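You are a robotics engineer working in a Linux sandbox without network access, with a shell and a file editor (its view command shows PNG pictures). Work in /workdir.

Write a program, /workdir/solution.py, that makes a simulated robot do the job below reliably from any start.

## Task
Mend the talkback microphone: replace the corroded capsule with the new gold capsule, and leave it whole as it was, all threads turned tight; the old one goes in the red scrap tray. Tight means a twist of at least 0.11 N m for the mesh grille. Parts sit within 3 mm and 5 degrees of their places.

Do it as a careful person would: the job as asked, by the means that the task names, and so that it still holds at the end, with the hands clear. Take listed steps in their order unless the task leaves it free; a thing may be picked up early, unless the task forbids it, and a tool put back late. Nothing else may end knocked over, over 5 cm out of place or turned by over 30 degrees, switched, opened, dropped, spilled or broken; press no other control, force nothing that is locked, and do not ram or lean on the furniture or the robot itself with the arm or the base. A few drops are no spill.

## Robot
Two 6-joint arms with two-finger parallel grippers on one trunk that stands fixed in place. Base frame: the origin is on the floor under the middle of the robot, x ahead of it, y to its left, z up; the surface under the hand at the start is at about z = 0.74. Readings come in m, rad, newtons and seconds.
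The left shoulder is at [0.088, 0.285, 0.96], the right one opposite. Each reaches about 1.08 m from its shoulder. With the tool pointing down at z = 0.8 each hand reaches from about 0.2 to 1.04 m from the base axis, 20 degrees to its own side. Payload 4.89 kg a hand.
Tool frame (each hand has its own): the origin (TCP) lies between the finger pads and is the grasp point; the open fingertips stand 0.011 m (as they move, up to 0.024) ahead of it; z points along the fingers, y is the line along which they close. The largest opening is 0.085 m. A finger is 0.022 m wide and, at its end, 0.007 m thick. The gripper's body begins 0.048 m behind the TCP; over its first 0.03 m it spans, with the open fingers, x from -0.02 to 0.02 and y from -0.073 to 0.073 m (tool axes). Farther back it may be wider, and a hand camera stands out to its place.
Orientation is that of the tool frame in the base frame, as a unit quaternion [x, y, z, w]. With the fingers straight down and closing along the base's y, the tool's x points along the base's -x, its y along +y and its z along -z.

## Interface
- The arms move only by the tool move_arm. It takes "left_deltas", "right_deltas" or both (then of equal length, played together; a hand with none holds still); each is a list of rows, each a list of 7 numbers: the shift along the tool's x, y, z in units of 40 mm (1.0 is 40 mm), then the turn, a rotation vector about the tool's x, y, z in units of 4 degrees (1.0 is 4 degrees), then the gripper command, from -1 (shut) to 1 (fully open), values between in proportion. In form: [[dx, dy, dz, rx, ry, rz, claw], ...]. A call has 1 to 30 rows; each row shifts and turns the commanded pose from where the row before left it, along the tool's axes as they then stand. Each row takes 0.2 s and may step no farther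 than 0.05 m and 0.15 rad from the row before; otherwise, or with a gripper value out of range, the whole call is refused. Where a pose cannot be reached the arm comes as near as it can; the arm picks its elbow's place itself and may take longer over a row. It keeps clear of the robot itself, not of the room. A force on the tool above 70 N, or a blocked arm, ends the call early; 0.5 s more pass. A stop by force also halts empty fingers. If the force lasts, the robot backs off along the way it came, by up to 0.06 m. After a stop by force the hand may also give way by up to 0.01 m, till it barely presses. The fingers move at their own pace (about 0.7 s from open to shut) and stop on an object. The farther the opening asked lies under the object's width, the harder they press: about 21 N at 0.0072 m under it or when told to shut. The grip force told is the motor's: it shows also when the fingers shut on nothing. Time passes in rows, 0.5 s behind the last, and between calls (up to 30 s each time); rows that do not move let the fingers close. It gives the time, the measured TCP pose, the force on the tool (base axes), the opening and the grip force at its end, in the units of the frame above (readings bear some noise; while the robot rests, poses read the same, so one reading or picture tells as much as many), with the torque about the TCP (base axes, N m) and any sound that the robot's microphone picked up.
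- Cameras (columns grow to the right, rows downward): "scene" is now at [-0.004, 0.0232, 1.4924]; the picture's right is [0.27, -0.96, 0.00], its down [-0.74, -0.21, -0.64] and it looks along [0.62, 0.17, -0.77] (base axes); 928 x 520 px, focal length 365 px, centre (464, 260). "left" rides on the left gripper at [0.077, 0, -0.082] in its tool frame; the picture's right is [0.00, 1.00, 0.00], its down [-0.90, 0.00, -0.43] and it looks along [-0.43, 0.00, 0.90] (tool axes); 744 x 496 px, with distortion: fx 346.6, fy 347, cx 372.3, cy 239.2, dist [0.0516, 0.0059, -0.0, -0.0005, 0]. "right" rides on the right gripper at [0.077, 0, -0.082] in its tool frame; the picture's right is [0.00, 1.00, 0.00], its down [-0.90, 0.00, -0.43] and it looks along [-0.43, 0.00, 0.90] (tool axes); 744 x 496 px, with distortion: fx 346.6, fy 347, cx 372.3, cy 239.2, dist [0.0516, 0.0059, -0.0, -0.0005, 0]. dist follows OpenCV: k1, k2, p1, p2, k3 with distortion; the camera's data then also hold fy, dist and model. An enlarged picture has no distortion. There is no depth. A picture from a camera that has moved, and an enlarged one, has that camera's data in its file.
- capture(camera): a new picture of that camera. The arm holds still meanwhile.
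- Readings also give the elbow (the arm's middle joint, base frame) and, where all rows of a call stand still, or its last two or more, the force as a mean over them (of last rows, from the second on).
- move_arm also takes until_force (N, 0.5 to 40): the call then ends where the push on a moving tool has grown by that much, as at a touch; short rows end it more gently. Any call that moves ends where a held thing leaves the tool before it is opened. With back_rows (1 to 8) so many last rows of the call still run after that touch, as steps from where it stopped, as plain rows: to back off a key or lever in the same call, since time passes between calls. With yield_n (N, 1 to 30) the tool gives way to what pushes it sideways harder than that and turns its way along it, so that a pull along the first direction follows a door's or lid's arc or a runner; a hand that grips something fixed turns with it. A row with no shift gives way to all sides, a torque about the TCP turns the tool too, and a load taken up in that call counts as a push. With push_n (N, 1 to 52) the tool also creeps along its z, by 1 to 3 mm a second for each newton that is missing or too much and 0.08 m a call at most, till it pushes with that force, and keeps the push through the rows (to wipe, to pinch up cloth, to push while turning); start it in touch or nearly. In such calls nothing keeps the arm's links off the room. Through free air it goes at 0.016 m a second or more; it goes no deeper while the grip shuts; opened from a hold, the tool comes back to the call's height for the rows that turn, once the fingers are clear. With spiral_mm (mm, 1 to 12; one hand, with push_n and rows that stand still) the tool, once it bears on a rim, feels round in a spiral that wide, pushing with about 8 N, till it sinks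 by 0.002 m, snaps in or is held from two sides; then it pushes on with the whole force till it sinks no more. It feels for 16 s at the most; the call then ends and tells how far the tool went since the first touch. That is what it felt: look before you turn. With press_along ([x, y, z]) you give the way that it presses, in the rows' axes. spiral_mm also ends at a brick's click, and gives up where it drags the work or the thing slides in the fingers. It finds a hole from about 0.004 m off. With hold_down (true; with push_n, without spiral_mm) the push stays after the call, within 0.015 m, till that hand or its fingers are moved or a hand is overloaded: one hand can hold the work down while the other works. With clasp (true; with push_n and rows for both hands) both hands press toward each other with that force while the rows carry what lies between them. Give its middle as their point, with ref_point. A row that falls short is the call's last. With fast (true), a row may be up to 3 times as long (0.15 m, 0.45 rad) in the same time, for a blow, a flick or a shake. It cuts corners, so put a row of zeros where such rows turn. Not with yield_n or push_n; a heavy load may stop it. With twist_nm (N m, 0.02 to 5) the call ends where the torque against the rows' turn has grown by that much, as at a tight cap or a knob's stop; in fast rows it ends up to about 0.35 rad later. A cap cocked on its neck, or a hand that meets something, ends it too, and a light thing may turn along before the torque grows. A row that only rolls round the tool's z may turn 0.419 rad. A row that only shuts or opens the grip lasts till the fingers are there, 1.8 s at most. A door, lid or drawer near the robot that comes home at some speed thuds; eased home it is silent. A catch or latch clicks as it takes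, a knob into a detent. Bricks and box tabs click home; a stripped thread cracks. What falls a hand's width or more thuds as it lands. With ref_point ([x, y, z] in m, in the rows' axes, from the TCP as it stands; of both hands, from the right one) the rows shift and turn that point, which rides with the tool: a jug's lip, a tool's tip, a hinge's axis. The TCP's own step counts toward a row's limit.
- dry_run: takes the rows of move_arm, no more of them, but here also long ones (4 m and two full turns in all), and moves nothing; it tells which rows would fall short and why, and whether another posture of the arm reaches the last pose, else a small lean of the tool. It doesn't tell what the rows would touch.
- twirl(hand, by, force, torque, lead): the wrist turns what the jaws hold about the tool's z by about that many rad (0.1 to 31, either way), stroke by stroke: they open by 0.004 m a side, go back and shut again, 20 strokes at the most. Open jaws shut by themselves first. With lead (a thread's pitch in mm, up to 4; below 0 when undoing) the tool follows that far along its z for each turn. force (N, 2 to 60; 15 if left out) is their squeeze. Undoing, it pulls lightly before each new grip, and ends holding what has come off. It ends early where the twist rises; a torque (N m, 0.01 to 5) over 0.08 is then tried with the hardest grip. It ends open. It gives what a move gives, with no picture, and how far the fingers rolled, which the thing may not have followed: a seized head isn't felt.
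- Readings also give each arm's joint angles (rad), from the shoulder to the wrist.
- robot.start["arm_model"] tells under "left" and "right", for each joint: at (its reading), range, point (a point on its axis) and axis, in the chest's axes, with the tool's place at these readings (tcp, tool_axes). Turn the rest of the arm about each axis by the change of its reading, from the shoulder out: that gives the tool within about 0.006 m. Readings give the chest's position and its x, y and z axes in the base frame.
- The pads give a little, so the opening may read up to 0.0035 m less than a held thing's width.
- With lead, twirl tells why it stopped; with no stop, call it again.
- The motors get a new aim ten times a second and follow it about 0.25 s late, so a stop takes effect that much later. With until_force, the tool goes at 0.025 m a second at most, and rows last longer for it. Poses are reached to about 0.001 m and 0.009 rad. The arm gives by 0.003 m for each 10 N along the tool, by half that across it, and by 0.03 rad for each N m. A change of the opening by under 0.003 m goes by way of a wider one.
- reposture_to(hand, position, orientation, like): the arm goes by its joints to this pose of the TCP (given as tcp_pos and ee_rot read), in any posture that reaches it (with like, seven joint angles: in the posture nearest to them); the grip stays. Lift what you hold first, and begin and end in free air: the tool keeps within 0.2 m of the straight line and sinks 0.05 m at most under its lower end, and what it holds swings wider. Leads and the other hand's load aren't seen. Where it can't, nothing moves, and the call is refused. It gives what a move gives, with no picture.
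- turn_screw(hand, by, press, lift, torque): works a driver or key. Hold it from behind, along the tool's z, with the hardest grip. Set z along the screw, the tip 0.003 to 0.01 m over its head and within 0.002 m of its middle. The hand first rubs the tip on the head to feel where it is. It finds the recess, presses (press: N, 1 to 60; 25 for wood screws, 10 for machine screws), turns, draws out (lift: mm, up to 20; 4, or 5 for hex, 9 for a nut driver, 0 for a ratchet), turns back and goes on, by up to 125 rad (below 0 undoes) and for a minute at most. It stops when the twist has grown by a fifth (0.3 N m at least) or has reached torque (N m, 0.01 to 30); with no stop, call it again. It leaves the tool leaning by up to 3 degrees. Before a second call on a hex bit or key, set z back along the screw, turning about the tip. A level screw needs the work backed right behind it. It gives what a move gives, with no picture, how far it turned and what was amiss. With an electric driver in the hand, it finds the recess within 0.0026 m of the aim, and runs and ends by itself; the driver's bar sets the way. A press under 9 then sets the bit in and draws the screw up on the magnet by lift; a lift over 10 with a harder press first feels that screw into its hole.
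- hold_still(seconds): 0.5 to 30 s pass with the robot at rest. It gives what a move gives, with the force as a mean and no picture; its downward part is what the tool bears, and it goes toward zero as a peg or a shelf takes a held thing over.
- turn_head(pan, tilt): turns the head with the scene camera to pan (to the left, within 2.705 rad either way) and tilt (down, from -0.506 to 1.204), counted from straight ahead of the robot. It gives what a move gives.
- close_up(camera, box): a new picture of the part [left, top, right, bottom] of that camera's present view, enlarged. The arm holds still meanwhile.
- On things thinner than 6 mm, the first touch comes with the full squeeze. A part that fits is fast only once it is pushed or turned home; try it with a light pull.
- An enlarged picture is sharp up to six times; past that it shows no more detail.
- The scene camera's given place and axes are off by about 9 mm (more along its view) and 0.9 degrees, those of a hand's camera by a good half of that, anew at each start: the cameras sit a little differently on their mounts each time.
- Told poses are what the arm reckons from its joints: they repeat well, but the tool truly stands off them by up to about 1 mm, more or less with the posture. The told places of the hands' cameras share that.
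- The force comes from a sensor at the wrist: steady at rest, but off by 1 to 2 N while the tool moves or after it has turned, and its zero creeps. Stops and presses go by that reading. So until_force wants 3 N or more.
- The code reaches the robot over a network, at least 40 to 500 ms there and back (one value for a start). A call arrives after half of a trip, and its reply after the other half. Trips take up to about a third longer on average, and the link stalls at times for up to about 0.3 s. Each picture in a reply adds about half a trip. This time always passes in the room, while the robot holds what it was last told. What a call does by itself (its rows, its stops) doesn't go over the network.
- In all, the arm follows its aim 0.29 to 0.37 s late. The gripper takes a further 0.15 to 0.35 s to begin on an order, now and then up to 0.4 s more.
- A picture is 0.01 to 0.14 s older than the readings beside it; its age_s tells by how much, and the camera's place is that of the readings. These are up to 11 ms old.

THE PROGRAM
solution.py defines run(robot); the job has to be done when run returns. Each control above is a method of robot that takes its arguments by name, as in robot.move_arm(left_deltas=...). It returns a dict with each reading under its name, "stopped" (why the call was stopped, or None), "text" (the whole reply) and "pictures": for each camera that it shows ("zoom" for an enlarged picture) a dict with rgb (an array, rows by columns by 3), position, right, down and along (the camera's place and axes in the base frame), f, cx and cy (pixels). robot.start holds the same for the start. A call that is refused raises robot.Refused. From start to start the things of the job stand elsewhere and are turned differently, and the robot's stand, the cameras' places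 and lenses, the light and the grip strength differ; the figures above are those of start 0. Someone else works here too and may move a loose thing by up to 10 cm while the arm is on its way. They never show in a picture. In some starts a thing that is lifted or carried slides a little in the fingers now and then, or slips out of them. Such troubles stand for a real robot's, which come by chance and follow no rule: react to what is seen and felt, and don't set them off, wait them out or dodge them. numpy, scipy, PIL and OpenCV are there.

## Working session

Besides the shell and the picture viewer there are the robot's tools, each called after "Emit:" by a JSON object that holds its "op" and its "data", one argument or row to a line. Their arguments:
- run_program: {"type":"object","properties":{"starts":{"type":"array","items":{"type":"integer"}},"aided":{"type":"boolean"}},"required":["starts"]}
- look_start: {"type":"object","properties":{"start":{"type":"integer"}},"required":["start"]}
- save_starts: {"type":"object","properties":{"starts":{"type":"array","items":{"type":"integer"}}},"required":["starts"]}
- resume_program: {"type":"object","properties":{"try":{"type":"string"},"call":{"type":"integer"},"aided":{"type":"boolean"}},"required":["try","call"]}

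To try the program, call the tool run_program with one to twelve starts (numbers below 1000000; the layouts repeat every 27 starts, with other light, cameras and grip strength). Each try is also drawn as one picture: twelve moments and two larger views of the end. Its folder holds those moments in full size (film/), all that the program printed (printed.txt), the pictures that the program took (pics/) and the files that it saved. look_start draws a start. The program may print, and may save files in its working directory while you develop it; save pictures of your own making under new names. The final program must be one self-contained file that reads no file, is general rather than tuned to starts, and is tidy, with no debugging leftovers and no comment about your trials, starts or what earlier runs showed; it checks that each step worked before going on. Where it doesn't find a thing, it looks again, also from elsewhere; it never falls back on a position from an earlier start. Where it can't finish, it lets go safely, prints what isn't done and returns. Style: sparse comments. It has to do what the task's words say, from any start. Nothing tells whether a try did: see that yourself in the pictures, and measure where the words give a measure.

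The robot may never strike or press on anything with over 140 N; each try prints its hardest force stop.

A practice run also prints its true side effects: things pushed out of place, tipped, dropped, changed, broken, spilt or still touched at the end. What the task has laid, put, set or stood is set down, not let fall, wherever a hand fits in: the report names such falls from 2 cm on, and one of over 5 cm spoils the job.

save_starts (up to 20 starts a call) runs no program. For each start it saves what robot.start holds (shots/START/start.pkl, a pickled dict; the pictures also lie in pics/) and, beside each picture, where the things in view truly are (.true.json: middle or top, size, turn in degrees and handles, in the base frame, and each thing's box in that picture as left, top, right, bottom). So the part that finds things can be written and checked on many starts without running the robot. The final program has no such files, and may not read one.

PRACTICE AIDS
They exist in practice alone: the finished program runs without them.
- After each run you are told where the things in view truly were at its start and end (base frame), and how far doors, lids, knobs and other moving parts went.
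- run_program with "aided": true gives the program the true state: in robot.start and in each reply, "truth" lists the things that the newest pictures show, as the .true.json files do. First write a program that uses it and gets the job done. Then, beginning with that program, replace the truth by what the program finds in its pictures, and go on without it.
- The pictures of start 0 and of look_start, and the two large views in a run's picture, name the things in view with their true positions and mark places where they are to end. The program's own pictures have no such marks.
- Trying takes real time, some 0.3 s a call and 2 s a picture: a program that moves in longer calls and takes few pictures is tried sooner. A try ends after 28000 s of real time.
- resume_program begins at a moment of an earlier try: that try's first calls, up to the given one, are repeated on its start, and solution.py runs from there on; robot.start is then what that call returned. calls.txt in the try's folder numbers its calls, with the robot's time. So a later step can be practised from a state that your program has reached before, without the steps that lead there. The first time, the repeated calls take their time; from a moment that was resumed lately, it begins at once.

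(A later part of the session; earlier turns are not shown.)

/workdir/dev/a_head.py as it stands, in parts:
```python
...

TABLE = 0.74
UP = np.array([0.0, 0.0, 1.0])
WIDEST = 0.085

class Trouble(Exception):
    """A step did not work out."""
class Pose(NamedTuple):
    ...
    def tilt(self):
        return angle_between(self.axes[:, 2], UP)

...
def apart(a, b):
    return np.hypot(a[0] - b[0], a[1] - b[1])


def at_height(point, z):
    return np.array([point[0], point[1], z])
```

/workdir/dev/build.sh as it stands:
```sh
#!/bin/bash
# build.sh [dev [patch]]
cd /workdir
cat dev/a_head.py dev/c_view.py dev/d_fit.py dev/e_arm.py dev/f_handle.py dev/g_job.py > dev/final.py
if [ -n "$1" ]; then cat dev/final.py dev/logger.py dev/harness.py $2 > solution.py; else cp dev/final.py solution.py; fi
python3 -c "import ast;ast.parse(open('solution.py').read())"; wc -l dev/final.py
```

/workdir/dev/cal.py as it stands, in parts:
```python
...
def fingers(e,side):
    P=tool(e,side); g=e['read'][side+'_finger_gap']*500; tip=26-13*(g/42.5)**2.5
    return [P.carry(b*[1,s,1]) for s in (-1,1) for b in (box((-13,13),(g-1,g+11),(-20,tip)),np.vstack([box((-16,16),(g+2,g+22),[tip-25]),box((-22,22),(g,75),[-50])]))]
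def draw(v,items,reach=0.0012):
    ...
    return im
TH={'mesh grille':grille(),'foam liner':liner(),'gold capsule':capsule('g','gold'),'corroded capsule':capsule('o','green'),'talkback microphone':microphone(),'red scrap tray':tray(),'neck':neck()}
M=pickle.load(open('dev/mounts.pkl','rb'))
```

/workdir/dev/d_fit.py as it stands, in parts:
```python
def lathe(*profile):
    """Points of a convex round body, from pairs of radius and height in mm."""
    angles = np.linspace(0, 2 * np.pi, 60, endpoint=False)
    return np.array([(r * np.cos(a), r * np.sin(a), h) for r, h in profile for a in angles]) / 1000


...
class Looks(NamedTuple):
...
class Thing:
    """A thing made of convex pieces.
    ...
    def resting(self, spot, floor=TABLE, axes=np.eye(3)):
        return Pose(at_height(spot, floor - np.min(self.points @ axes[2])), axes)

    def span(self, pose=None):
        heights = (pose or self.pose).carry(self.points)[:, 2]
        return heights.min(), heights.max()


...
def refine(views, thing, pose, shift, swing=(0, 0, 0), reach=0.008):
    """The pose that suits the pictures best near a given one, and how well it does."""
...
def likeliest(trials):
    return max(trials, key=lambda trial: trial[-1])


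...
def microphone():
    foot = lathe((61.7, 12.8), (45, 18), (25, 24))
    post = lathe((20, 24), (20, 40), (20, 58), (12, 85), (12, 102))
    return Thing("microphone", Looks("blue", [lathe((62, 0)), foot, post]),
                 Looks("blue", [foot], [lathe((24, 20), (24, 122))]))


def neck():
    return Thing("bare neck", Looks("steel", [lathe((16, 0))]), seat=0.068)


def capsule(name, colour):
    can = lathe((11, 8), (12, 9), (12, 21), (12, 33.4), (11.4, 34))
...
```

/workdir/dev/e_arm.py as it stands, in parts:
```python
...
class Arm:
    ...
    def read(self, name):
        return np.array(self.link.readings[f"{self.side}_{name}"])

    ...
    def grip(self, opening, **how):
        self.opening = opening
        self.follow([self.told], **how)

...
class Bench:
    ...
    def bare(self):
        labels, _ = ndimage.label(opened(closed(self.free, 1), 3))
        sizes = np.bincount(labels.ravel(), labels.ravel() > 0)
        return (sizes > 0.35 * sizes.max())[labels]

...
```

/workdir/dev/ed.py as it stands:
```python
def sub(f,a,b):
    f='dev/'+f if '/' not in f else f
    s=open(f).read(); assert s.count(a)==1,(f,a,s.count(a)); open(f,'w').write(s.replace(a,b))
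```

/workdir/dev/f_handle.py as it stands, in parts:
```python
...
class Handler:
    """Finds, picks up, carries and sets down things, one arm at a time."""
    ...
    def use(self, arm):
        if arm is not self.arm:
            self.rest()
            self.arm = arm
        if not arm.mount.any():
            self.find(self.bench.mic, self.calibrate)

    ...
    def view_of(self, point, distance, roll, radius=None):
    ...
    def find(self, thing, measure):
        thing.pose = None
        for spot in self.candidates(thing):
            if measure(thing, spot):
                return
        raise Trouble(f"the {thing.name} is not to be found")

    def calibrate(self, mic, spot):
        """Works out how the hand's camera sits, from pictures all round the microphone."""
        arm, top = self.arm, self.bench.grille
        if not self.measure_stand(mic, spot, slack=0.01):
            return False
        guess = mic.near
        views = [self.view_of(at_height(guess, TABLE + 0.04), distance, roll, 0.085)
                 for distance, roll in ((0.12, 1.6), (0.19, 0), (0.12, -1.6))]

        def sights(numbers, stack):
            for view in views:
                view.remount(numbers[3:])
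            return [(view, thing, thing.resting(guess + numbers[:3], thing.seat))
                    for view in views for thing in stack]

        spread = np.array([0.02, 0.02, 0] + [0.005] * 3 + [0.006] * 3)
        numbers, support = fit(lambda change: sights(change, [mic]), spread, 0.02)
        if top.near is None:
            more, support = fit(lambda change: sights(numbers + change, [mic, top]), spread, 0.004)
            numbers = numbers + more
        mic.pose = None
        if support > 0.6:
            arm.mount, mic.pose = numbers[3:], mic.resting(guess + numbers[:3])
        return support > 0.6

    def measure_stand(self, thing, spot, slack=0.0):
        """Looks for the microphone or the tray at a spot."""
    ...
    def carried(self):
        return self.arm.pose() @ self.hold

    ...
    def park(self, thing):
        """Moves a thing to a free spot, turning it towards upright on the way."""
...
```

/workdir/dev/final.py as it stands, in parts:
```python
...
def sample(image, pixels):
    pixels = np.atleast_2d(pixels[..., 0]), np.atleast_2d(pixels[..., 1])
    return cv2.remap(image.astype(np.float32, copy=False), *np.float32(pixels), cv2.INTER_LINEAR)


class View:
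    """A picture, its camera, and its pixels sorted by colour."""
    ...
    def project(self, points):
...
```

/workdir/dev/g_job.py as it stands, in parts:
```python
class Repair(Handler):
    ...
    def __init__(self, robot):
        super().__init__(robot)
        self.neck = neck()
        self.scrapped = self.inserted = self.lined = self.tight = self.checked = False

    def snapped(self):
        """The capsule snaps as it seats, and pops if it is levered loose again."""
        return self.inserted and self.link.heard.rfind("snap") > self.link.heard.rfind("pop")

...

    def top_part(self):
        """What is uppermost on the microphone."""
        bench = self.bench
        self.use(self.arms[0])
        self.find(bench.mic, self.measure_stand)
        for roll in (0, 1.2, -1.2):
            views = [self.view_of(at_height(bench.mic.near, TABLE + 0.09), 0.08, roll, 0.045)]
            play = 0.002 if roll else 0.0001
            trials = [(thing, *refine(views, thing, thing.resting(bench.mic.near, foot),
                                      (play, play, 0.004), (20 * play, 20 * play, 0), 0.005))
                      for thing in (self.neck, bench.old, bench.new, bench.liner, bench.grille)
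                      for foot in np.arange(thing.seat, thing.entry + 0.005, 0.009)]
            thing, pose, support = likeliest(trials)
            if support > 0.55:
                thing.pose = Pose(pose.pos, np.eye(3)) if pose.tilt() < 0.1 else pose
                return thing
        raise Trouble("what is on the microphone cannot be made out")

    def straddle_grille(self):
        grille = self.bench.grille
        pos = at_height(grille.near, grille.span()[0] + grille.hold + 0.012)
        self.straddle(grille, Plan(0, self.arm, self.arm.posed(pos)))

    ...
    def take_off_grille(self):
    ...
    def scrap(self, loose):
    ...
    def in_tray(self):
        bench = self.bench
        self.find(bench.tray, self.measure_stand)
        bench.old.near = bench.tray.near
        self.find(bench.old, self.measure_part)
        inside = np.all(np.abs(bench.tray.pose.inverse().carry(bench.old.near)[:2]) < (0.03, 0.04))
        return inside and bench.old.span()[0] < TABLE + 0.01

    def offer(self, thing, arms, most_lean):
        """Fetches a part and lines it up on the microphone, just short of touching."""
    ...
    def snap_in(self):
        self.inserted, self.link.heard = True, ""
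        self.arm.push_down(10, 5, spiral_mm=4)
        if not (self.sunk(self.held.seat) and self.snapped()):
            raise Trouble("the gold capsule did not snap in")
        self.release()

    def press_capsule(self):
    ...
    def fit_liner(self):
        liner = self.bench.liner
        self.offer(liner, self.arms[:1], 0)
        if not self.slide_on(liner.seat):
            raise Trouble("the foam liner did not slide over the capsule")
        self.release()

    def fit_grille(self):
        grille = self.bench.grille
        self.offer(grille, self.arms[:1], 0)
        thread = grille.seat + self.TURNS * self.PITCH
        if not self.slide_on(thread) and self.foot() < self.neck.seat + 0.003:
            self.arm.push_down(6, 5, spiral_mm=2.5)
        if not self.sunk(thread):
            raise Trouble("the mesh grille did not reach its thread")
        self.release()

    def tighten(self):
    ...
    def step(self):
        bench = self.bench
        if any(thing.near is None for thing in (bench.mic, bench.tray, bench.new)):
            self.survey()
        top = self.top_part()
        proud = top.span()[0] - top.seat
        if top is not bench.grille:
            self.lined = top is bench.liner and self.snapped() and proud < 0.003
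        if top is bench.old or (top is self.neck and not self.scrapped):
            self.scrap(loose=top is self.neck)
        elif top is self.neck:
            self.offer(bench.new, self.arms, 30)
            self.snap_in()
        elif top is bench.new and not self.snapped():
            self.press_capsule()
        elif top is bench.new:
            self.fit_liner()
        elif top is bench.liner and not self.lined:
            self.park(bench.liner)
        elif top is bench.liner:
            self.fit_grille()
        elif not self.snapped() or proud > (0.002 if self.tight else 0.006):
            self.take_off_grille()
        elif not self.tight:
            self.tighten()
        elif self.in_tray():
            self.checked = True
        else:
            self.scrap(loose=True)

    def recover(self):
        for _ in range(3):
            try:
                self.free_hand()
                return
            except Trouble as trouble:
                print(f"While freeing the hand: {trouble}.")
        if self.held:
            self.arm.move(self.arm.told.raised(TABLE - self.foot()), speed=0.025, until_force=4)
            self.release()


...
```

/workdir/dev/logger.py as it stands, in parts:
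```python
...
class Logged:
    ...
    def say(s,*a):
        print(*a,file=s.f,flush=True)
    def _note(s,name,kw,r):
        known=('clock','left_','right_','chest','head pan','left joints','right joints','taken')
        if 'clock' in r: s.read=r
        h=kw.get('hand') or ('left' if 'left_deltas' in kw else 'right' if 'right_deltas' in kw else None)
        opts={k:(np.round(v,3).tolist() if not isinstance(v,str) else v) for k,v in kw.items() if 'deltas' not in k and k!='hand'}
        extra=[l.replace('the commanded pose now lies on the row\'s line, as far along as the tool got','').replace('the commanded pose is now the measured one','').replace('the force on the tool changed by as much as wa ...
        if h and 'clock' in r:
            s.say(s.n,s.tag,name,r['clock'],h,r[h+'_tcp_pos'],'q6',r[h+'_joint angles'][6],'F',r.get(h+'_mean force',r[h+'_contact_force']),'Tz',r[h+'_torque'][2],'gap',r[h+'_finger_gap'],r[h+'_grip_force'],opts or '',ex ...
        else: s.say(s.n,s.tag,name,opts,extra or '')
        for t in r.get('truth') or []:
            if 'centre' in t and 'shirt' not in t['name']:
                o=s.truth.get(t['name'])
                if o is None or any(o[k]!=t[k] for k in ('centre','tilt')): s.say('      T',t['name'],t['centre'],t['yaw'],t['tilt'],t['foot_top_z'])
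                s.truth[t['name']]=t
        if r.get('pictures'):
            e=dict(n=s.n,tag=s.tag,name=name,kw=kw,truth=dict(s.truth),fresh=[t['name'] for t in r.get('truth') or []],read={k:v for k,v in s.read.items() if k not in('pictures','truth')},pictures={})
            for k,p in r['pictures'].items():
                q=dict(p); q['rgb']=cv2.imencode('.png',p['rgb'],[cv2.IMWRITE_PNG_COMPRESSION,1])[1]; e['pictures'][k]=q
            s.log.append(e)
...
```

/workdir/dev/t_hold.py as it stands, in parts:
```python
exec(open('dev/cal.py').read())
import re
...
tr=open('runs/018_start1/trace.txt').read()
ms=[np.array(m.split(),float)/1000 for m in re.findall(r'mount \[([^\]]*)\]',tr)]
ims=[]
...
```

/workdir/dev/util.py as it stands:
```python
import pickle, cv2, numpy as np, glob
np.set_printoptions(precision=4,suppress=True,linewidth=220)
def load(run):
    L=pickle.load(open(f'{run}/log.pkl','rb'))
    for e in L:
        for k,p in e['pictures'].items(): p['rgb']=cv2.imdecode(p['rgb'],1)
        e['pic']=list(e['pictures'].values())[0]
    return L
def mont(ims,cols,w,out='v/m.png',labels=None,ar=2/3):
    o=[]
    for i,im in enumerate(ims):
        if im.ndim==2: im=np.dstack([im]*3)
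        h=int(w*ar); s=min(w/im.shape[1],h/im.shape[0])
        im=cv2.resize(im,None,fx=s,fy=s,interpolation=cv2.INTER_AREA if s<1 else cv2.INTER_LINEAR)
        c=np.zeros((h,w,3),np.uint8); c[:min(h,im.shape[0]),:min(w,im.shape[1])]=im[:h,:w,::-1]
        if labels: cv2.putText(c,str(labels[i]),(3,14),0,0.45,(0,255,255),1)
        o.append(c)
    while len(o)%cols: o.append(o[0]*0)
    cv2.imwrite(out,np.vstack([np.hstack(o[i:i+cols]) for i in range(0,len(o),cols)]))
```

```bash
cd /workdir && awk '/> fetch \[,gold/{p=1} p' runs/021_start22/trace.txt | grep -v 'close_up\|> find\|> measure_stand\|sightings .view,mic\|> lift\|> release' | cut -c1-330 | head -48
```

```text
     > fetch [,gold capsule,[right,left],30] -> M  cpu0.8
101 offer/bring_over move_arm 200.2 right [0.5139, -0.2971, 0.9092] q6 -0.002 F [0.6, 0.3, -0.5] Tz -0.03 gap 0.024 39.3  
      T gold capsule [0.514, -0.297, 0.889] -116.0 0 [0.872, 0.906]
102 offer/bring_over move_arm 202.7 right [0.6905, -0.2859, 0.9094] q6 0.035 F [-0.4, 0.2, -0.5] Tz -0.02 gap 0.024 40.2  
      T gold capsule [0.691, -0.286, 0.889] -117.0 0 [0.872, 0.906]
103 offer/bring_over move_arm 203.9 right [0.6906, -0.2858, 0.8664] q6 0.035 F [0.3, 0.2, 0.1] Tz -0.02 gap 0.024 40.4  
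      T gold capsule [0.691, -0.286, 0.846] -117.0 0 [0.829, 0.863]
       > refine [microphone,P([ 0.6902 -0.285   0.791 ],0.0)] -> [P([ 0.6902 -0.285   0.791 ],0.0),0.9844]  ERR microphone [-0.8  1.  17. ] tilt 0.0/0 cpu0.0
     > bring_over [,microphone,0.8300,M] -> None  cpu0.2
       > refine [gold capsule,P([ 0.6904 -0.2858  0.8467],0.2)] -> [P([ 0.6904 -0.2858  0.8467],0.2),0.8425]  ERR gold capsule [-0.6  0.2  0.7] tilt 0.2/0 cpu0.0
       > refine [gold capsule,P([ 0.6904 -0.2858  0.8397],0.2)] -> [P([ 0.6904 -0.2858  0.8467],0.2),0.8420]  ERR gold capsule [-0.6  0.2  0.7] tilt 0.2/0 cpu0.0
       > refine [gold capsule,P([ 0.6904 -0.2858  0.8327],0.2)] -> [P([ 0.6904 -0.2858  0.8464],0.2),0.5861]  ERR gold capsule [-0.6  0.2  0.4] tilt 0.2/0 cpu0.0
       > refine [gold capsule,P([ 0.6904 -0.2858  0.8537],0.2)] -> [P([ 0.6904 -0.2858  0.8467],0.2),0.8425]  ERR gold capsule [-0.6  0.2  0.7] tilt 0.2/0 cpu0.0
       > refine [gold capsule,P([ 0.6904 -0.2858  0.8467],0.2)] -> [P([ 0.6912 -0.2852  0.8458],0.4),0.9609]  ERR gold capsule [ 0.2  0.8 -0.2] tilt 0.4/0 cpu0.0
       > refine [gold capsule,P([ 0.6904 -0.2858  0.8397],0.2)] -> [P([ 0.6913 -0.2852  0.8457],0.3),0.9610]  ERR gold capsule [ 0.3  0.8 -0.3] tilt 0.3/0 cpu0.0
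       > refine [gold capsule,P([ 0.6904 -0.2858  0.8537],0.2)] -> [P([ 0.6912 -0.2852  0.8458],0.4),0.9615]  ERR gold capsule [ 0.2  0.8 -0.2] tilt 0.4/0 cpu0.0
     > check_hold [] -> None  hold [ 0.2541  0.     19.7132] ERR gold capsule [-0.6  0.2  0.7] tilt 0.2/0 cpu0.3
106 offer move_arm 206.4 right [0.6906, -0.2856, 0.8478] q6 0.035 F [0.2, -0.4, -0.8] Tz 0.01 gap 0.024 40.6 {'until_force': 4} 
      T gold capsule [0.691, -0.286, 0.827] -117.0 0 [0.81, 0.844]
     > align [] -> None  miss [ 0.1071 -0.562   0.0868] cpu0.0
   > offer [,gold capsule,[right,left],30] -> None  cpu1.3
107 snap_in move_arm 208.7 right [0.6904, -0.2858, 0.8378] q6 0.033 F [-1.06, -0.05, 4.58] Tz 0.03 gap 0.024 39.4 {'push_n': 10, 'press_along': [-0.0, -0.0, 1.0], 'spiral_mm': 4} ['the right tool went since the first touch: [-0.0001, 0.0, -0.0007]', 'heard: snap', 'stopped in row 5 (right hand): it sank and bears again, or is he
      T gold capsule [0.691, -0.286, 0.817] -117.0 0 [0.8, 0.834]
     > sunk [,0.8000] -> True  foot 0.8011 cpu0.0
108 snap_in/release move_arm 210.0 right [0.6904, -0.2857, 0.8378] q6 0.033 F [0.34, 0.12, -0.13] Tz 0.01 gap 0.0404 0.1  
109 snap_in/release move_arm 211.5 right [0.6906, -0.2857, 0.8747] q6 0.033 F [0.0, -0.2, -1.3] Tz -0.02 gap 0.0404 0.1  
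   > snap_in [] -> None  cpu0.0
 > step [] -> None  cpu1.7
110 top_part/find/measure_stand move_arm 213.2 right [0.6901, -0.285, 0.9096] q6 0.0 F [-0.1, 0.0, -0.5] Tz -0.02 gap 0.0853 0.0  
         > refine [microphone,P([ 0.689  -0.2863  0.791 ],0.0)] -> [P([ 0.6903 -0.285   0.791 ],0.0),0.9940]  ERR microphone [-0.7  1.  17. ] tilt 0.0/0 cpu0.0
113 top_part move_arm 217.1 right [0.6901, -0.2849, 0.9097] q6 1.203 F [1.1, -0.6, -0.5] Tz 0.08 gap 0.0853 0.1  
     > refine [bare neck,P([ 0.6903 -0.285   0.808 ],0.0)] -> [P([ 0.6881 -0.2804  0.8152],5.5),0.4978]  cpu0.0
     > refine [gold capsule,P([ 0.6903 -0.285   0.817 ],0.0)] -> [P([ 0.6904 -0.2855  0.8164],1.3),0.6588]  ERR gold capsule [-0.6  0.5 -0.6] tilt 1.3/0 cpu0.0
     > refine [gold capsule,P([ 0.6903 -0.285   0.826 ],0.0)] -> [P([ 0.6903 -0.2853  0.8168],1.2),0.6498]  ERR gold capsule [-0.7  0.7 -0.2] tilt 1.2/0 cpu0.0
   > top_part [] -> gold capsule  cpu0.8
115 fit_liner/offer/fetch/find/measure_part move_arm 219.7 right [0.8105, -0.1801, 0.8701] q6 0.997 F [0.8, -1.0, 0.0] Tz 0.03 gap 0.0853 0.0  
             > sightings [view,foam liner,[ 0.8104 -0.1806  0.7604],0.0500,[microphone,scrap tray,mesh grille,corroded capsule,gold capsule]] -> [[ 0.8109 -0.1801  0.7604]]  cpu0.0
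117 fit_liner/offer/fetch/find/measure_part move_arm 223.8 right [0.8106, -0.1802, 0.8696] q6 -0.398 F [-0.5, 1.2, -0.2] Tz -0.03 gap 0.0853 0.0  
             > sightings [view,foam liner,[ 0.8109 -0.1801  0.7604],0.0500,[microphone,scrap tray,mesh grille,corroded capsule,gold capsule]] -> [[ 0.8109 -0.179   0.7604]]  cpu0.0
             > locate [foam liner,[ 0.8103 -0.1795  0.7625]] -> [P([ 0.8107 -0.1798  0.7566],0.3),0.9601]  ERR foam liner [-0.3  1.2 -0.4] tilt 0.3/0 cpu0.0
           > measure_part [,foam liner,[ 0.8104 -0.1806  0.74  ]] -> True  cpu0.3
         > plan [,right,foam liner,[ 0.6903 -0.285   0.86  ],0] -> Plan(0.00,right,P([ 0.8107 -0.1798  0.7716],180.0),roll -0.0,[ 0.6903 -0.285   0.86  ])  cpu0.0
119 fit_liner/offer/fetch/straddle move_arm 225.9 right [0.8103, -0.1798, 0.8184] q6 -0.002 F [-0.5, 0.3, -0.5] Tz 0.01 gap 0.0524 0.0  
           > refine [foam liner,P([ 0.8107 -0.1798  0.7566],0.0)] -> [P([ 0.8106 -0.1799  0.7566],0.0),0.9952]  ERR foam liner [-0.4  1.1 -0.4] tilt 0.0/0 cpu0.0
121 fit_liner/offer/fetch/straddle move_arm 229.0 right [0.8106, -0.1796, 0.7713] q6 -0.003 F [-0.1, 0.2, -0.1] Tz 0.01 gap 0.0524 0.1 {'until_force': 7} 
           > align [] -> None  miss [ 0.0486  0.3451 -0.3275] cpu0.0
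         > straddle [,foam liner,Plan(0.00,right,P([ 0.8107 -0.1798  0.7716],180.0),roll -0.0,[ 0.6903 -0.285   0.86  ])] -> None  cpu0.1
122 fit_liner/offer/fetch move_arm 231.2 right [0.8107, -0.1797, 0.7713] q6 -0.003 F [0.0, 0.0, 0.0] Tz 0.0 gap 0.032 39.9 {'yield_n': 1} 
```

```bash
cd /workdir && cat > dev/tr.sh <<'E'
#!/bin/bash
# tr.sh run from to
awk -v a=$2 -v b=$3 '/^[0-9]/{n=$1} n>=a && n<=b' runs/$1/trace.txt | grep -v 'close_up\|> find\|> measure_stand.*True\|sightings .view,mic\|> lift\|> release\|> step\|> straddle\|> set_down\|> offer\|> bring_over\|free_spot' | sed "s/ cpu[0-9.]*//; s/^  */ /; s/'press_along': [^]]*\], //" | { if [ -z "$R" ]; then grep -v '> refine'; else cat; fi; } | cut -c1-${W:-260}
E
chmod +x dev/tr.sh; W=420 dev/tr.sh 021_start22 127 215 | grep -v 'straddle\|measure_stand\|measure_part\|bring_over\|plan\| park' 
```

```text
 > check_hold [] -> None  hold [ 0.0955 -0.0002 13.8919] ERR foam liner [-1.  -0.2 -0.2] tilt 0.1/0
129 fit_liner/offer move_arm 240.4 right [0.6886, -0.284, 0.8669] q6 0.129 F [-1.0, 0.4, 0.5] Tz 0.01 gap 0.0316 40.4 {'until_force': 4} 
 T foam liner [0.689, -0.284, 0.853] 153.0 0 [0.835, 0.87]
130 fit_liner/offer/align move_arm 241.3 right [0.6905, -0.285, 0.8676] q6 0.127 F [-1.1, 0.5, 0.2] Tz -0.01 gap 0.0316 39.9  
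 T foam liner [0.691, -0.286, 0.854] 153.0 0 [0.836, 0.871]
 > align [] -> None  miss [ 0.1557  0.014  -0.2911]
131 fit_liner move_arm 245.0 right [0.6908, -0.2853, 0.846] q6 0.122 F [-0.45, 0.19, 0.28] Tz 0.01 gap 0.0316 39.6 {'push_n': 4, 'yield_n': 1} 
 T foam liner [0.691, -0.286, 0.832] 153.0 0 [0.815, 0.849]
132 fit_liner move_arm 248.7 right [0.6904, -0.2849, 0.839] q6 0.127 F [-0.94, -0.01, 2.89] Tz 0.01 gap 0.0316 39.6 {'push_n': 4, 'yield_n': 1} ['heard: pop']
 T foam liner [0.691, -0.285, 0.825] 153.0 0 [0.808, 0.842]
 > sunk [,0.8080] -> True  foot 0.8081
133 fit_liner/release move_arm 250.0 right [0.6905, -0.285, 0.8382] q6 0.127 F [-0.74, -0.08, 1.12] Tz 0.02 gap 0.0476 0.1  
134 fit_liner/release move_arm 251.7 right [0.6896, -0.2853, 0.8812] q6 0.126 F [-0.5, -0.1, -0.3] Tz -0.02 gap 0.0476 0.0  
 > fit_liner [] -> None 
 > top_part [] -> foam liner 
 > align [] -> None  miss [-0.3514 -0.2402 -0.7076]
 T foam liner [0.691, -0.285, 0.863] 153.0 0 [0.845, 0.88]
 T foam liner [0.691, -0.285, 0.883] 153.0 0 [0.866, 0.901]
 T foam liner [0.81, -0.18, 0.885] 168.0 0 [0.868, 0.902]
 T foam liner [0.811, -0.18, 0.78] 168.0 0 [0.763, 0.797]
 > check_hold [] -> None  hold [-0.3818  0.0017 13.5295] ERR foam liner [-1.   0.4  0.5] tilt 0.2/0
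 T foam liner [0.811, -0.18, 0.757] 168.0 0 [0.74, 0.774]
153 top_part move_arm 280.9 right [0.6901, -0.2854, 0.9096] q6 1.197 F [1.2, -1.4, -0.4] Tz 0.04 gap 0.0853 0.1  
 > top_part [] -> gold capsule 
 > align [] -> None  miss [ 0.3487 -0.4188 -1.1217]
158 press_capsule move_arm 289.4 right [0.6917, -0.2859, 0.8341] q6 -0.002 F [-2.0, -2.8, 0.5] Tz 0.01 gap 0.0236 39.3 {'yield_n': 1} ['heard: snap']
159 press_capsule/snap_in move_arm 295.7 right [0.6915, -0.2859, 0.834] q6 -0.014 F [-0.26, -0.83, 7.75] Tz 0.0 gap 0.0236 39.9 {'push_n': 10, 'spiral_mm': 4} ['the right tool went since the first touch: [-0.0002, 0.0, -0.0001]', 'stopped in row 5 (right hand): it sank and bears again, or is held from two sides; ']
 > sunk [,0.8000] -> True  foot 0.7990
 !! snap_in the gold capsule did not snap in
 !! press_capsule the gold capsule did not snap in
 !! step the gold capsule did not snap in
160 free_hand move_arm 296.6 right [0.6915, -0.2859, 0.834] q6 -0.014 F [0.65, 0.38, 0.11] Tz 0.01 gap 0.0236 39.9  
161 free_hand/lift move_arm 298.5 right [0.691, -0.2866, 0.8554] q6 -0.014 F [-0.4, -0.3, -1.0] Tz -0.03 gap 0.0236 39.8  ['heard: pop']
 T gold capsule [0.691, -0.287, 0.839] -119.0 0 [0.822, 0.856]
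162 free_hand/put_aside move_arm 299.9 right [0.6907, -0.2864, 0.902] q6 -0.014 F [0.0, -0.5, -0.5] Tz -0.04 gap 0.0236 39.7  
 T gold capsule [0.69, -0.287, 0.885] -119.0 0 [0.868, 0.902]
163 free_hand/put_aside move_arm 302.2 right [0.8405, -0.3004, 0.9023] q6 -0.031 F [-0.3, -0.8, -0.1] Tz -0.02 gap 0.0236 40.3  
 T gold capsule [0.84, -0.301, 0.886] -119.0 0 [0.869, 0.903]
164 free_hand/put_aside move_arm 304.1 right [0.8402, -0.3004, 0.7977] q6 -0.031 F [0.3, -0.2, -0.1] Tz -0.02 gap 0.0236 39.8  
 T gold capsule [0.84, -0.301, 0.781] -119.0 0 [0.764, 0.798]
 > check_hold [] -> None  hold [ 0.1431  0.001  17.4658] ERR gold capsule [ 0.2  0.6 -0.8] tilt 0.4/0
166 free_hand/put_aside/set_down move_arm 307.3 right [0.8401, -0.3002, 0.7735] q6 -0.031 F [0.1, -0.3, -0.1] Tz 0.01 gap 0.0236 40.0 {'until_force': 4} ['stopped in row 11 (right hand): touch; ']
 T gold capsule [0.84, -0.301, 0.757] -119.0 0 [0.74, 0.774]
167 free_hand/put_aside/set_down/release move_arm 308.6 right [0.8401, -0.3002, 0.7735] q6 -0.031 F [-0.11, -0.15, -0.16] Tz 0.01 gap 0.0404 0.0  
 T gold capsule [0.839, -0.301, 0.757] -119.0 0 [0.74, 0.774]
168 free_hand/put_aside/set_down/release move_arm 310.1 right [0.84, -0.3002, 0.8131] q6 -0.031 F [-0.5, -0.7, -0.5] Tz -0.03 gap 0.0404 0.1  
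 > put_aside [] -> None 
 > free_hand [] -> None 
 > recover [] -> None 
 > top_part [] -> bare neck 
 > sightings [view,gold capsule,[ 0.8401 -0.3002  0.7611],0.0500,[microphone,scrap tray,mesh grille,foam liner,corroded capsule]] -> [[ 0.8384 -0.3004  0.7611]] 
 > sightings [view,gold capsule,[ 0.8384 -0.3004  0.7611],0.0500,[microphone,scrap tray,mesh grille,foam liner,corroded capsule]] -> [[ 0.8322 -0.3023  0.7611]] 
 > locate [gold capsule,[ 0.837  -0.3018  0.7543]] -> [P([ 0.8389 -0.2995  0.7568],0.1),0.7767]  ERR gold capsule [-0.1  1.5 -0.2] tilt 0.1/0
 > align [] -> None  miss [-0.1023 -0.5362 -0.112 ]
182 offer/fetch move_arm 330.5 right [0.8388, -0.2999, 0.7757] q6 0.002 F [-0.2, 0.2, 0.1] Tz 0.01 gap 0.024 39.9 {'yield_n': 1} 
 T gold capsule [0.839, -0.3, 0.757] -119.0 1 [0.74, 0.774]
183 offer/fetch/lift move_arm 332.0 right [0.8387, -0.2999, 0.7876] q6 0.002 F [-0.3, 0.0, -1.2] Tz 0.0 gap 0.024 39.4  
 T gold capsule [0.839, -0.3, 0.769] -119.0 1 [0.752, 0.786]
 > fetch [,gold capsule,[right,left],30] -> M 
 T gold capsule [0.839, -0.3, 0.889] -119.0 1 [0.872, 0.906]
 T gold capsule [0.691, -0.286, 0.889] -123.0 0 [0.872, 0.906]
 T gold capsule [0.691, -0.286, 0.847] -123.0 0 [0.83, 0.865]
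 > check_hold [] -> None  hold [ 0.0222  0.0015 18.1492] ERR gold capsule [-0.9  0.8  1.5] tilt 0.5/0
189 offer move_arm 340.1 right [0.6896, -0.285, 0.8466] q6 0.023 F [-0.7, 0.6, -0.2] Tz -0.01 gap 0.0236 39.5 {'until_force': 4} 
 T gold capsule [0.691, -0.285, 0.827] -123.0 0 [0.81, 0.845]
 > align [] -> None  miss [-0.2025  0.1366  0.451 ]
190 snap_in move_arm 342.7 right [0.6898, -0.2855, 0.8362] q6 0.021 F [-1.26, -0.8, 3.74] Tz 0.02 gap 0.0236 39.4 {'push_n': 10, 'spiral_mm': 4} ['the right tool went since the first touch: [-0.0001, 0.0, -0.0007]', 'heard: snap', 'stopped in row 5 (right hand): it sank and bears again, or is held from two sides; ']
 T gold capsule [0.691, -0.286, 0.817] -123.0 0 [0.8, 0.834]
 > sunk [,0.8000] -> True  foot 0.8010
191 snap_in/release move_arm 344.0 right [0.6898, -0.2855, 0.8362] q6 0.021 F [-1.0, -0.09, 0.31] Tz -0.02 gap 0.0404 0.2  
192 snap_in/release move_arm 345.5 right [0.6899, -0.2857, 0.8755] q6 0.021 F [-0.4, 0.0, 0.4] Tz -0.04 gap 0.0404 0.1  
 > snap_in [] -> None 
195 top_part move_arm 348.4 right [0.6905, -0.2846, 0.9096] q6 0.007 F [-0.8, 0.0, -0.8] Tz -0.01 gap 0.0848 0.0  
197 top_part move_arm 352.1 right [0.6904, -0.2848, 0.9097] q6 1.201 F [0.8, -1.4, 0.0] Tz 0.05 gap 0.0848 0.1  
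 > top_part [] -> gold capsule 
 > sightings [view,foam liner,[ 0.81   -0.1795  0.7604],0.0500,[microphone,scrap tray,mesh grille,corroded capsule,gold capsule]] -> [[ 0.8103 -0.1792  0.7604]] 
 > sightings [view,foam liner,[ 0.8103 -0.1792  0.7604],0.0500,[microphone,scrap tray,mesh grille,corroded capsule,gold capsule]] -> [[ 0.8103 -0.1781  0.7604]] 
 > locate [foam liner,[ 0.8097 -0.1786  0.7625]] -> [P([ 0.8099 -0.1789  0.7569],0.4),0.9622]  ERR foam liner [-1.1  1.1 -0.1] tilt 0.4/0
 > align [] -> None  miss [ 0.0796 -0.3134  0.3781]
206 fit_liner/offer/fetch move_arm 366.3 right [0.8101, -0.1793, 0.7723] q6 -0.005 F [0.1, 0.2, 0.0] Tz 0.0 gap 0.0316 39.6 {'yield_n': 1} 
207 fit_liner/offer/fetch/lift move_arm 367.8 right [0.8101, -0.1795, 0.7841] q6 -0.005 F [0.4, 0.4, -0.9] Tz -0.04 gap 0.0316 39.9  
 T foam liner [0.811, -0.18, 0.769] 168.0 0 [0.752, 0.786]
 > fetch [,foam liner,[right],0] -> M 
 T foam liner [0.81, -0.179, 0.888] 168.0 0 [0.871, 0.905]
 T foam liner [0.69, -0.285, 0.889] 152.0 0 [0.871, 0.906]
 T foam liner [0.69, -0.284, 0.873] 152.0 0 [0.856, 0.89]
 > check_hold [] -> None  hold [-0.0236 -0.0009 14.8835] ERR foam liner [-0.6 -0.1  0. ] tilt 0.4/0
213 fit_liner/offer move_arm 375.6 right [0.689, -0.2842, 0.8684] q6 0.126 F [0.3, 0.7, 0.2] Tz -0.01 gap 0.0316 40.0 {'until_force': 4} 
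 T foam liner [0.69, -0.284, 0.853] 152.0 0 [0.836, 0.871]
214 fit_liner/offer/align move_arm 376.5 right [0.6907, -0.285, 0.8683] q6 0.126 F [0.0, 0.6, -0.3] Tz -0.02 gap 0.0316 39.9  
 T foam liner [0.691, -0.285, 0.853] 152.0 0 [0.836, 0.871]
 > align [] -> None  miss [ 0.5575 -0.1579 -0.5835]
215 fit_liner move_arm 380.2 right [0.6908, -0.2851, 0.8485] q6 0.124 F [-0.09, 0.28, 0.34] Tz -0.01 gap 0.0316 39.7 {'push_n': 4, 'yield_n': 1} 
 T foam liner [0.691, -0.285, 0.833] 152.0 0 [0.816, 0.85]
```

```bash
cd /workdir && sed -i "s/for k in ('centre','tilt'))/for k in ('centre','tilt')+(('yaw',) if 'talkback' in t['name'] else ()))/" dev/logger.py; cat > dev/t_top.py <<'E'
exec(open('dev/cal.py').read())
import re
ims=[];lab=[]
for r in sorted(glob.glob(sys.argv[1])):
    L=load(r); tr=open(r+'/trace.txt').read()
    m=np.array(re.findall(r'mount \[([^\]]*)\]',tr)[0].split(),float)/1000
    side=re.search(r'calibrate move_arm \S+ (\w+)',tr)[1]
    out=[]; y=None
    for e in L:
        if 'talkback microphone' in e['truth'] and e['truth']['talkback microphone']['yaw']!=y: y=e['truth']['talkback microphone']['yaw']; out.append(f"[{e['n']} {e['tag'][:10]} {y}]") if e['n'] else 0
        if e['tag']!='top_part': continue
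        mic=np.array(re.findall(r'refine \[microphone.*-> \[P\(\[([^\]]*)',tr[:tr.index(f"\n{e['n']} top_part")])[-1].split(),float)
        v=View(e['pic'],m,fingers(e,side)); roll=abs(e['read'][side+'_joint angles'][6])>0.5
        play=0.002 if roll else 0.0001
        res=[]
        for k in ('neck','corroded capsule','gold capsule','foam liner','mesh grille'):
            t=TH[k]; res.append((k,*likeliest(refine([v],t,t.resting(mic,f),(play,play,.004),(20*play,20*play,0),.005) for f in np.arange(t.seat,t.entry+.005,.009))))
        res.sort(key=lambda x:-x[2]); out.append(f'{res[0][0][:4]} {res[0][2]:.2f}/{res[1][0][:2]} {res[1][2]:.2f}')
        if res[0][2]<0.72 or res[0][2]-res[1][2]<0.25:
            k=res[0] if res[0][2]>0.5 else [x for x in res if x[0][0]=='g'][0]
            ims.append(draw(v,[(TH[k[0]],k[1])])); lab.append(r[-7:]+' '+out[-1])
    print(r,*out,sep=' | ')
mont(ims[:16],4,480,labels=lab)
E
python3 dev/t_top.py 'runs/021_*'
```

```text
runs/021_start10 | mesh 0.97/ne 0.22 | foam 0.99/ne 0.42 | corr 0.96/ne 0.43 | neck 0.60/fo 0.11 | gold 0.63/ne 0.45 | foam 0.99/ne 0.42 | [160 top_part/f -123.0] | mesh 0.97/ne 0.22 | mesh 0.97/ne 0.21
runs/021_start12 | mesh 0.95/ne 0.22 | foam 0.99/ne 0.44 | corr 0.89/ne 0.37 | neck 0.61/fo 0.14 | gold 0.64/ne 0.47 | foam 0.99/ne 0.45 | mesh 0.95/ne 0.23 | mesh 0.95/ne 0.23
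runs/021_start13 | mesh 0.98/ne 0.22 | foam 0.99/go 0.28 | corr 0.84/ne 0.45 | neck 0.73/fo 0.14 | gold 0.64/ne 0.37 | foam 0.98/go 0.29 | mesh 0.99/ne 0.20 | mesh 0.98/ne 0.21
runs/021_start14 | mesh 0.97/ne 0.19 | foam 0.99/ne 0.43 | corr 0.93/ne 0.40 | neck 0.60/fo 0.17 | gold 0.65/ne 0.45 | gold 0.65/ne 0.45 | foam 0.98/ne 0.43 | [172 top_part/f -149.0] | mesh 0.97/ne 0.21 | mesh 0.97/ne 0.20
runs/021_start15 | mesh 0.98/ne 0.24 | foam 0.99/ne 0.38 | corr 0.82/ne 0.40 | neck 0.71/fo 0.14 | gold 0.64/ne 0.41 | foam 0.97/ne 0.39 | mesh 0.98/ne 0.21 | [176 top_part/f -165.0] | mesh 0.98/ne 0.23
runs/021_start17 | mesh 0.98/ne 0.23 | foam 0.99/ne 0.37 | corr 0.84/ne 0.44 | neck 0.70/fo 0.15 | gold 0.64/ne 0.41 | foam 0.96/ne 0.37 | mesh 0.98/ne 0.23 | [168 top_part/f -138.0] | mesh 0.98/ne 0.23
runs/021_start2 | mesh 0.97/ne 0.19 | foam 0.97/ne 0.42 | corr 0.78/ne 0.49 | neck 0.51/me 0.15 | neck 0.90/fo 0.22 | gold 0.64/ne 0.45 | foam 0.97/ne 0.41 | mesh 0.97/ne 0.22 | mesh 0.98/ne 0.23
runs/021_start22 | mesh 0.98/ne 0.20 | foam 0.98/go 0.29 | corr 0.82/ne 0.36 | neck 0.67/fo 0.15 | gold 0.35/co 0.31 | gold 0.65/ne 0.50 | foam 0.95/ne 0.29 | gold 0.34/co 0.31 | gold 0.66/ne 0.51 | neck 0.68/fo 0.15 | gold 0.34/co 0.30 | gold 0.66/ne 0.55 | foam 0.95/ne 0.30 | mesh 0.98/ne 0.20 | mesh 0.98/ne 0.21
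runs/021_start25 | mesh 0.99/ne 0.22 | foam 0.99/ne 0.42 | corr 0.87/ne 0.44 | neck 0.67/fo 0.16 | gold 0.63/ne 0.44 | foam 0.99/ne 0.40 | mesh 0.98/ne 0.22 | [174 top_part/f -78.0] | mesh 0.99/ne 0.21
runs/021_start3 | mesh 0.97/ne 0.22 | foam 0.98/ne 0.34 | corr 0.88/ne 0.46 | neck 0.77/fo 0.14 | gold 0.67/ne 0.35 | gold 0.68/ne 0.35 | foam 0.99/ne 0.33 | mesh 0.97/ne 0.20 | [188 top_part/f -109.0] | mesh 0.97/ne 0.21
runs/021_start5 | mesh 0.98/ne 0.22 | foam 0.99/go 0.28 | corr 0.84/ne 0.37 | neck 0.74/fo 0.14 | gold 0.65/ne 0.34 | foam 0.98/go 0.28 | mesh 0.98/ne 0.21 | mesh 0.98/ne 0.23
runs/021_start9 | mesh 0.98/ne 0.22 | foam 0.99/ne 0.47 | corr 0.84/ne 0.47 | neck 0.62/fo 0.18 | gold 0.64/ne 0.49 | foam 0.99/ne 0.46 | mesh 0.98/ne 0.23 | mesh 0.98/ne 0.24
```

View /workdir/v/m.png

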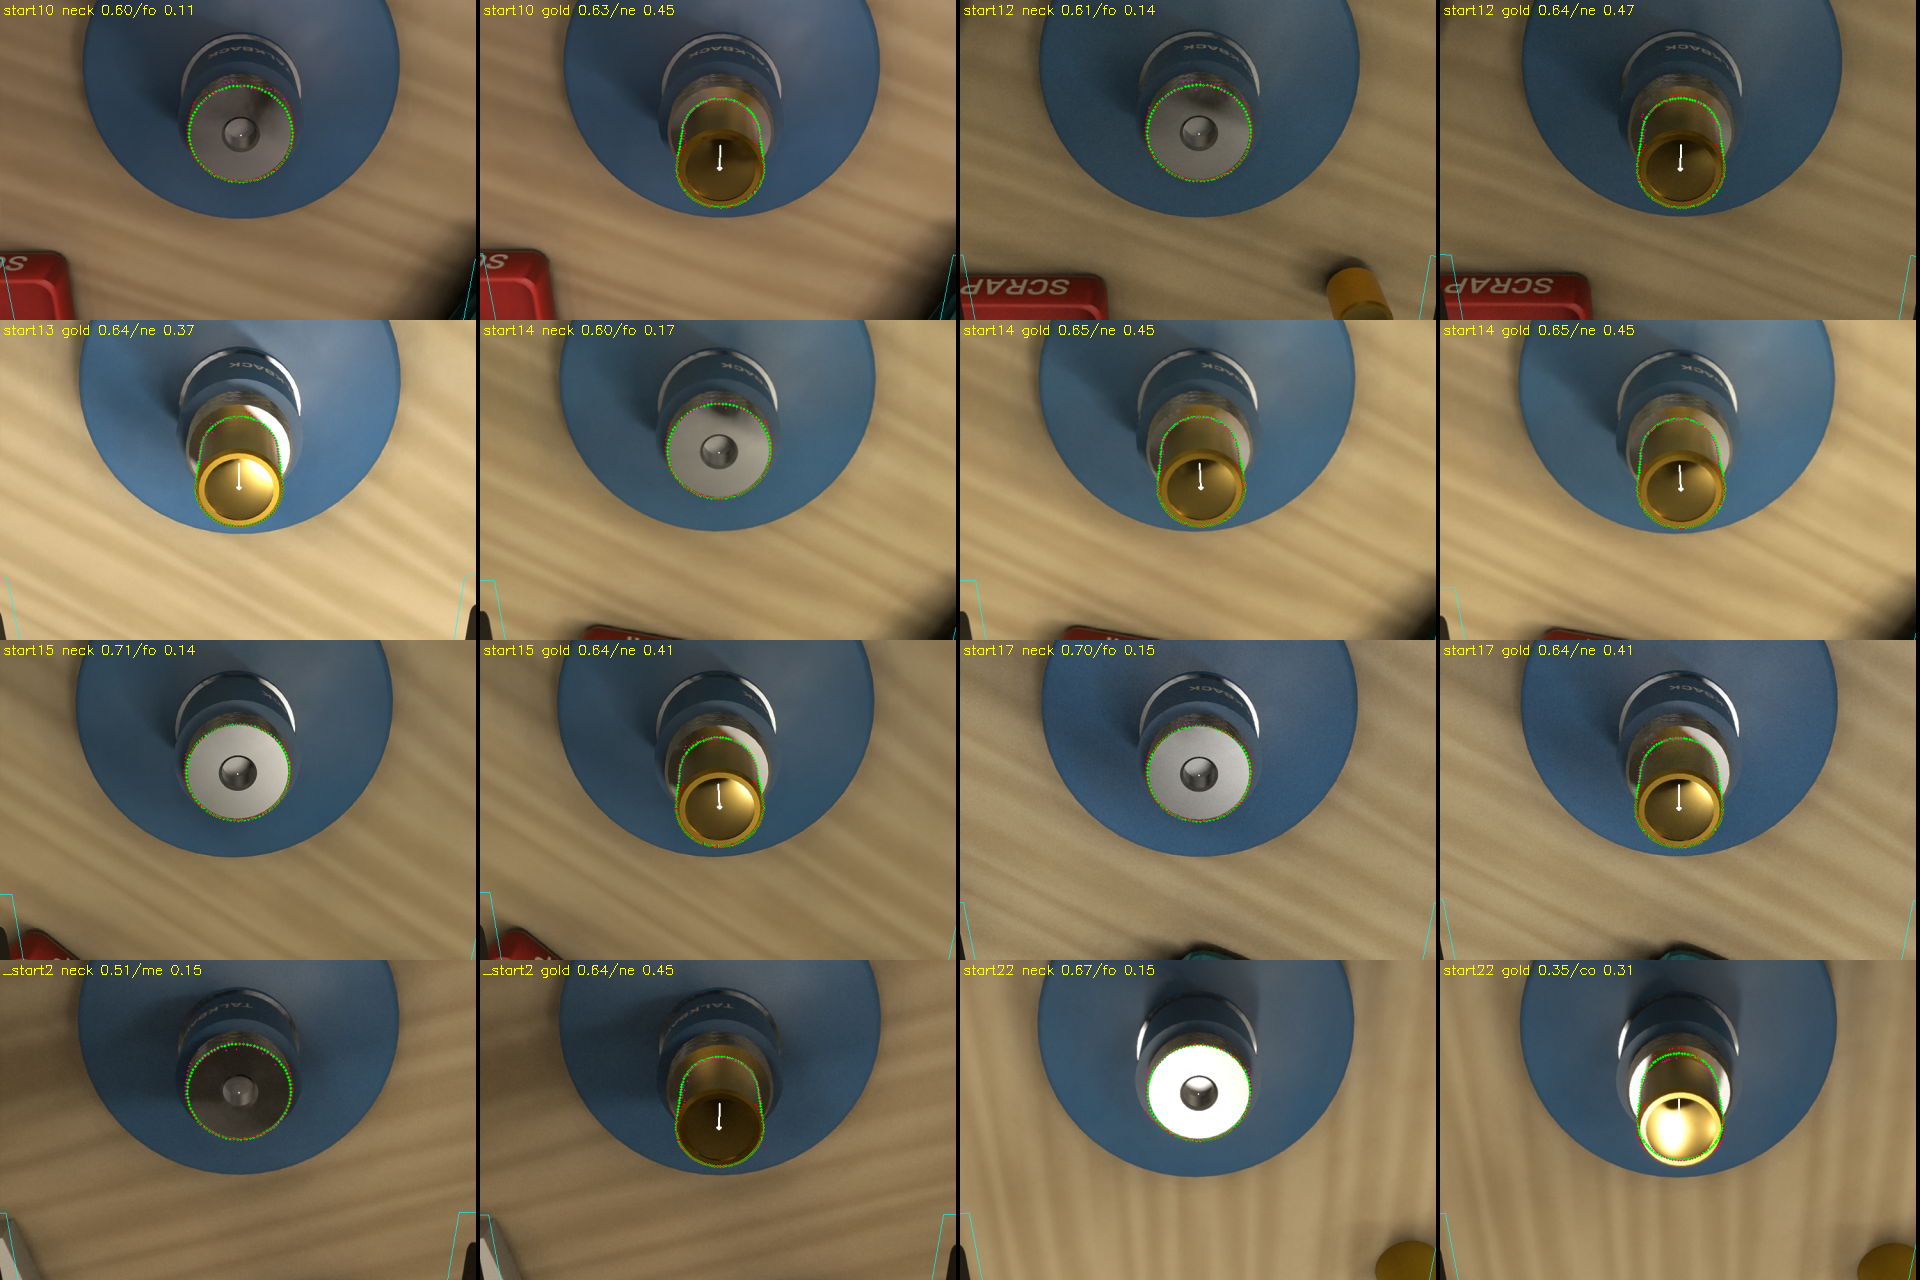

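```bash
cd /workdir && grep -h '> fit \[' runs/021_*/trace.txt | grep -o '\],[0-9.]*' | tr '\n' ' '; echo; python3 - <<'E'
import sys; sys.path.insert(0,'dev')
from ed import sub
s=open('dev/g_job.py').read()
a=s.index('    def top_part'); b=s.index('    def straddle_grille')
s=s[:a]+'''    def top_part(self):
        """What is uppermost on the microphone, or None if its neck is bare."""
        bench, mic = self.bench, self.bench.mic
        self.use(self.arms[0])
        self.find(mic, self.measure_stand)
        parts = bench.new if self.scrapped else bench.old, bench.liner, bench.grille
        capsule_rim = at_height(mic.near, NECK) + lathe((11, 25))
        for roll in (0, 1.2, -1.2):
            view = self.view_of(at_height(mic.near, NECK + 0.022), 0.08, roll, 0.045)
            if sample(view.masks["blue"], view.project(capsule_rim)).mean() > 0.25:
                return None
            play = 0.002 if roll else 0.0001
            thing, pose, support = likeliest(
                (thing, *refine([view], thing, thing.resting(mic.near, foot),
                                (play, play, 0.004), (20 * play, 20 * play, 0), 0.005))
                for thing in parts for foot in np.arange(thing.seat, thing.entry + 0.005, 0.009))
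            if support > 0.5:
                thing.pose = Pose(pose.pos, np.eye(3)) if pose.tilt() < 0.1 else pose
                return thing
        raise Trouble("what is on the microphone cannot be made out")

'''+s[b:]
a=s.index('        top = self.top_part()'); b=s.index('    def recover')
s=s[:a]+'''        top = self.top_part()
        proud = top.span()[0] - top.seat if top else 0
        if top is not bench.grille:
            self.lined = top is bench.liner and self.snapped() and proud < 0.003
        if top in (bench.old, None) and not self.scrapped:
            self.scrap(loose=top is None)
        elif top is None:
            self.offer(bench.new, self.arms, 30)
            self.snap_in()
        elif top is bench.new and not self.snapped():
            self.press_capsule()
        elif top is bench.new:
            self.fit_liner()
        elif top is bench.liner and not self.lined:
            self.park(bench.liner)
        elif top is bench.liner:
            self.fit_grille()
        elif not self.snapped() or proud > (0.002 if self.tight else 0.006):
            self.take_off_grille()
        elif not self.tight:
            self.tighten()
        elif self.in_tray():
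            self.checked = True
        else:
            self.scrap(loose=True)

'''+s[b:]
open('dev/g_job.py','w').write(s)
sub('g_job.py','''        self.neck = neck()
        self.scrapped = self.inserted = self.lined''','''        self.scrapped = self.lined''')
sub('g_job.py','return self.inserted and','return self.scrapped and')
sub('g_job.py','''        self.inserted, self.link.heard = True, ""
''','')
sub('g_job.py','self.neck.seat','NECK')
sub('a_head.py','TABLE = 0.74\n','TABLE = 0.74\nNECK = TABLE + 0.068\n')
sub('d_fit.py','''def neck():
    return Thing("bare neck", Looks("steel", [lathe((16, 0))]), seat=0.068)


''','')
sub('cal.py',",'neck':neck()",'')
sub('f_handle.py','''        if support > 0.6:
            arm.mount, mic.pose = numbers[3:], mic.resting(guess + numbers[:3])
        return support > 0.6
''','''        if support > 0.75:
            arm.mount, mic.pose = numbers[3:], mic.resting(guess + numbers[:3])
        return bool(mic.pose)
''')
E
cat > dev/p_drop.py <<'E'

def _patch(L):
    rng=np.random.default_rng(int(L.start['pictures']['scene']['rgb'][::7,::7].sum())+SALT)
    left={n:k for n,k in DROPS.items()}; wait={}
    f=Handler.check_grip
    def g(s):
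        t=s.held
        if t and left.get(t.name,0)>0 and L.tag.split('/')[-1] in ('lift','put_aside','park','bring_over') and s.foot()>TABLE+0.03 and (apart(s.carried().pos,s.bench.mic.near)>0.03 or s.foot()>t.seat+0.012):
            wait.setdefault(t.name,int(rng.integers(0,SPAN)))
            wait[t.name]-=1
            if wait[t.name]<0:
                del wait[t.name]; left[t.name]-=1
                L.say('DROP',t.name,s.carried().pos); print('DROP',t.name,s.carried().pos,L.n)
                s.arm.grip(0.06); s.arm.grip(0)
        f(s)
    Handler.check_grip=g
E
(cat dev/p_drop.py; echo "SALT=0; SPAN=5; DROPS={'mesh grille':1,'foam liner':1,'corroded capsule':1,'gold capsule':1}") > /tmp/p.py; bash dev/build.sh dev /tmp/p.py
```

```text
],0.9962 ],0.9286 ],0.9935 ],0.9116 ],0.9939 ],0.9336 ],0.9904 ],0.9249 ],0.9959 ],0.9338 ],0.9909 ],0.9282 ],0.9922 ],0.9139 ],0.9939 ],0.9218 ],0.9946 ],0.9296 ],0.9923 ],0.9215 ],0.9941 ],0.9356 ],0.9934 ],0.9366 
1281 dev/final.py
```

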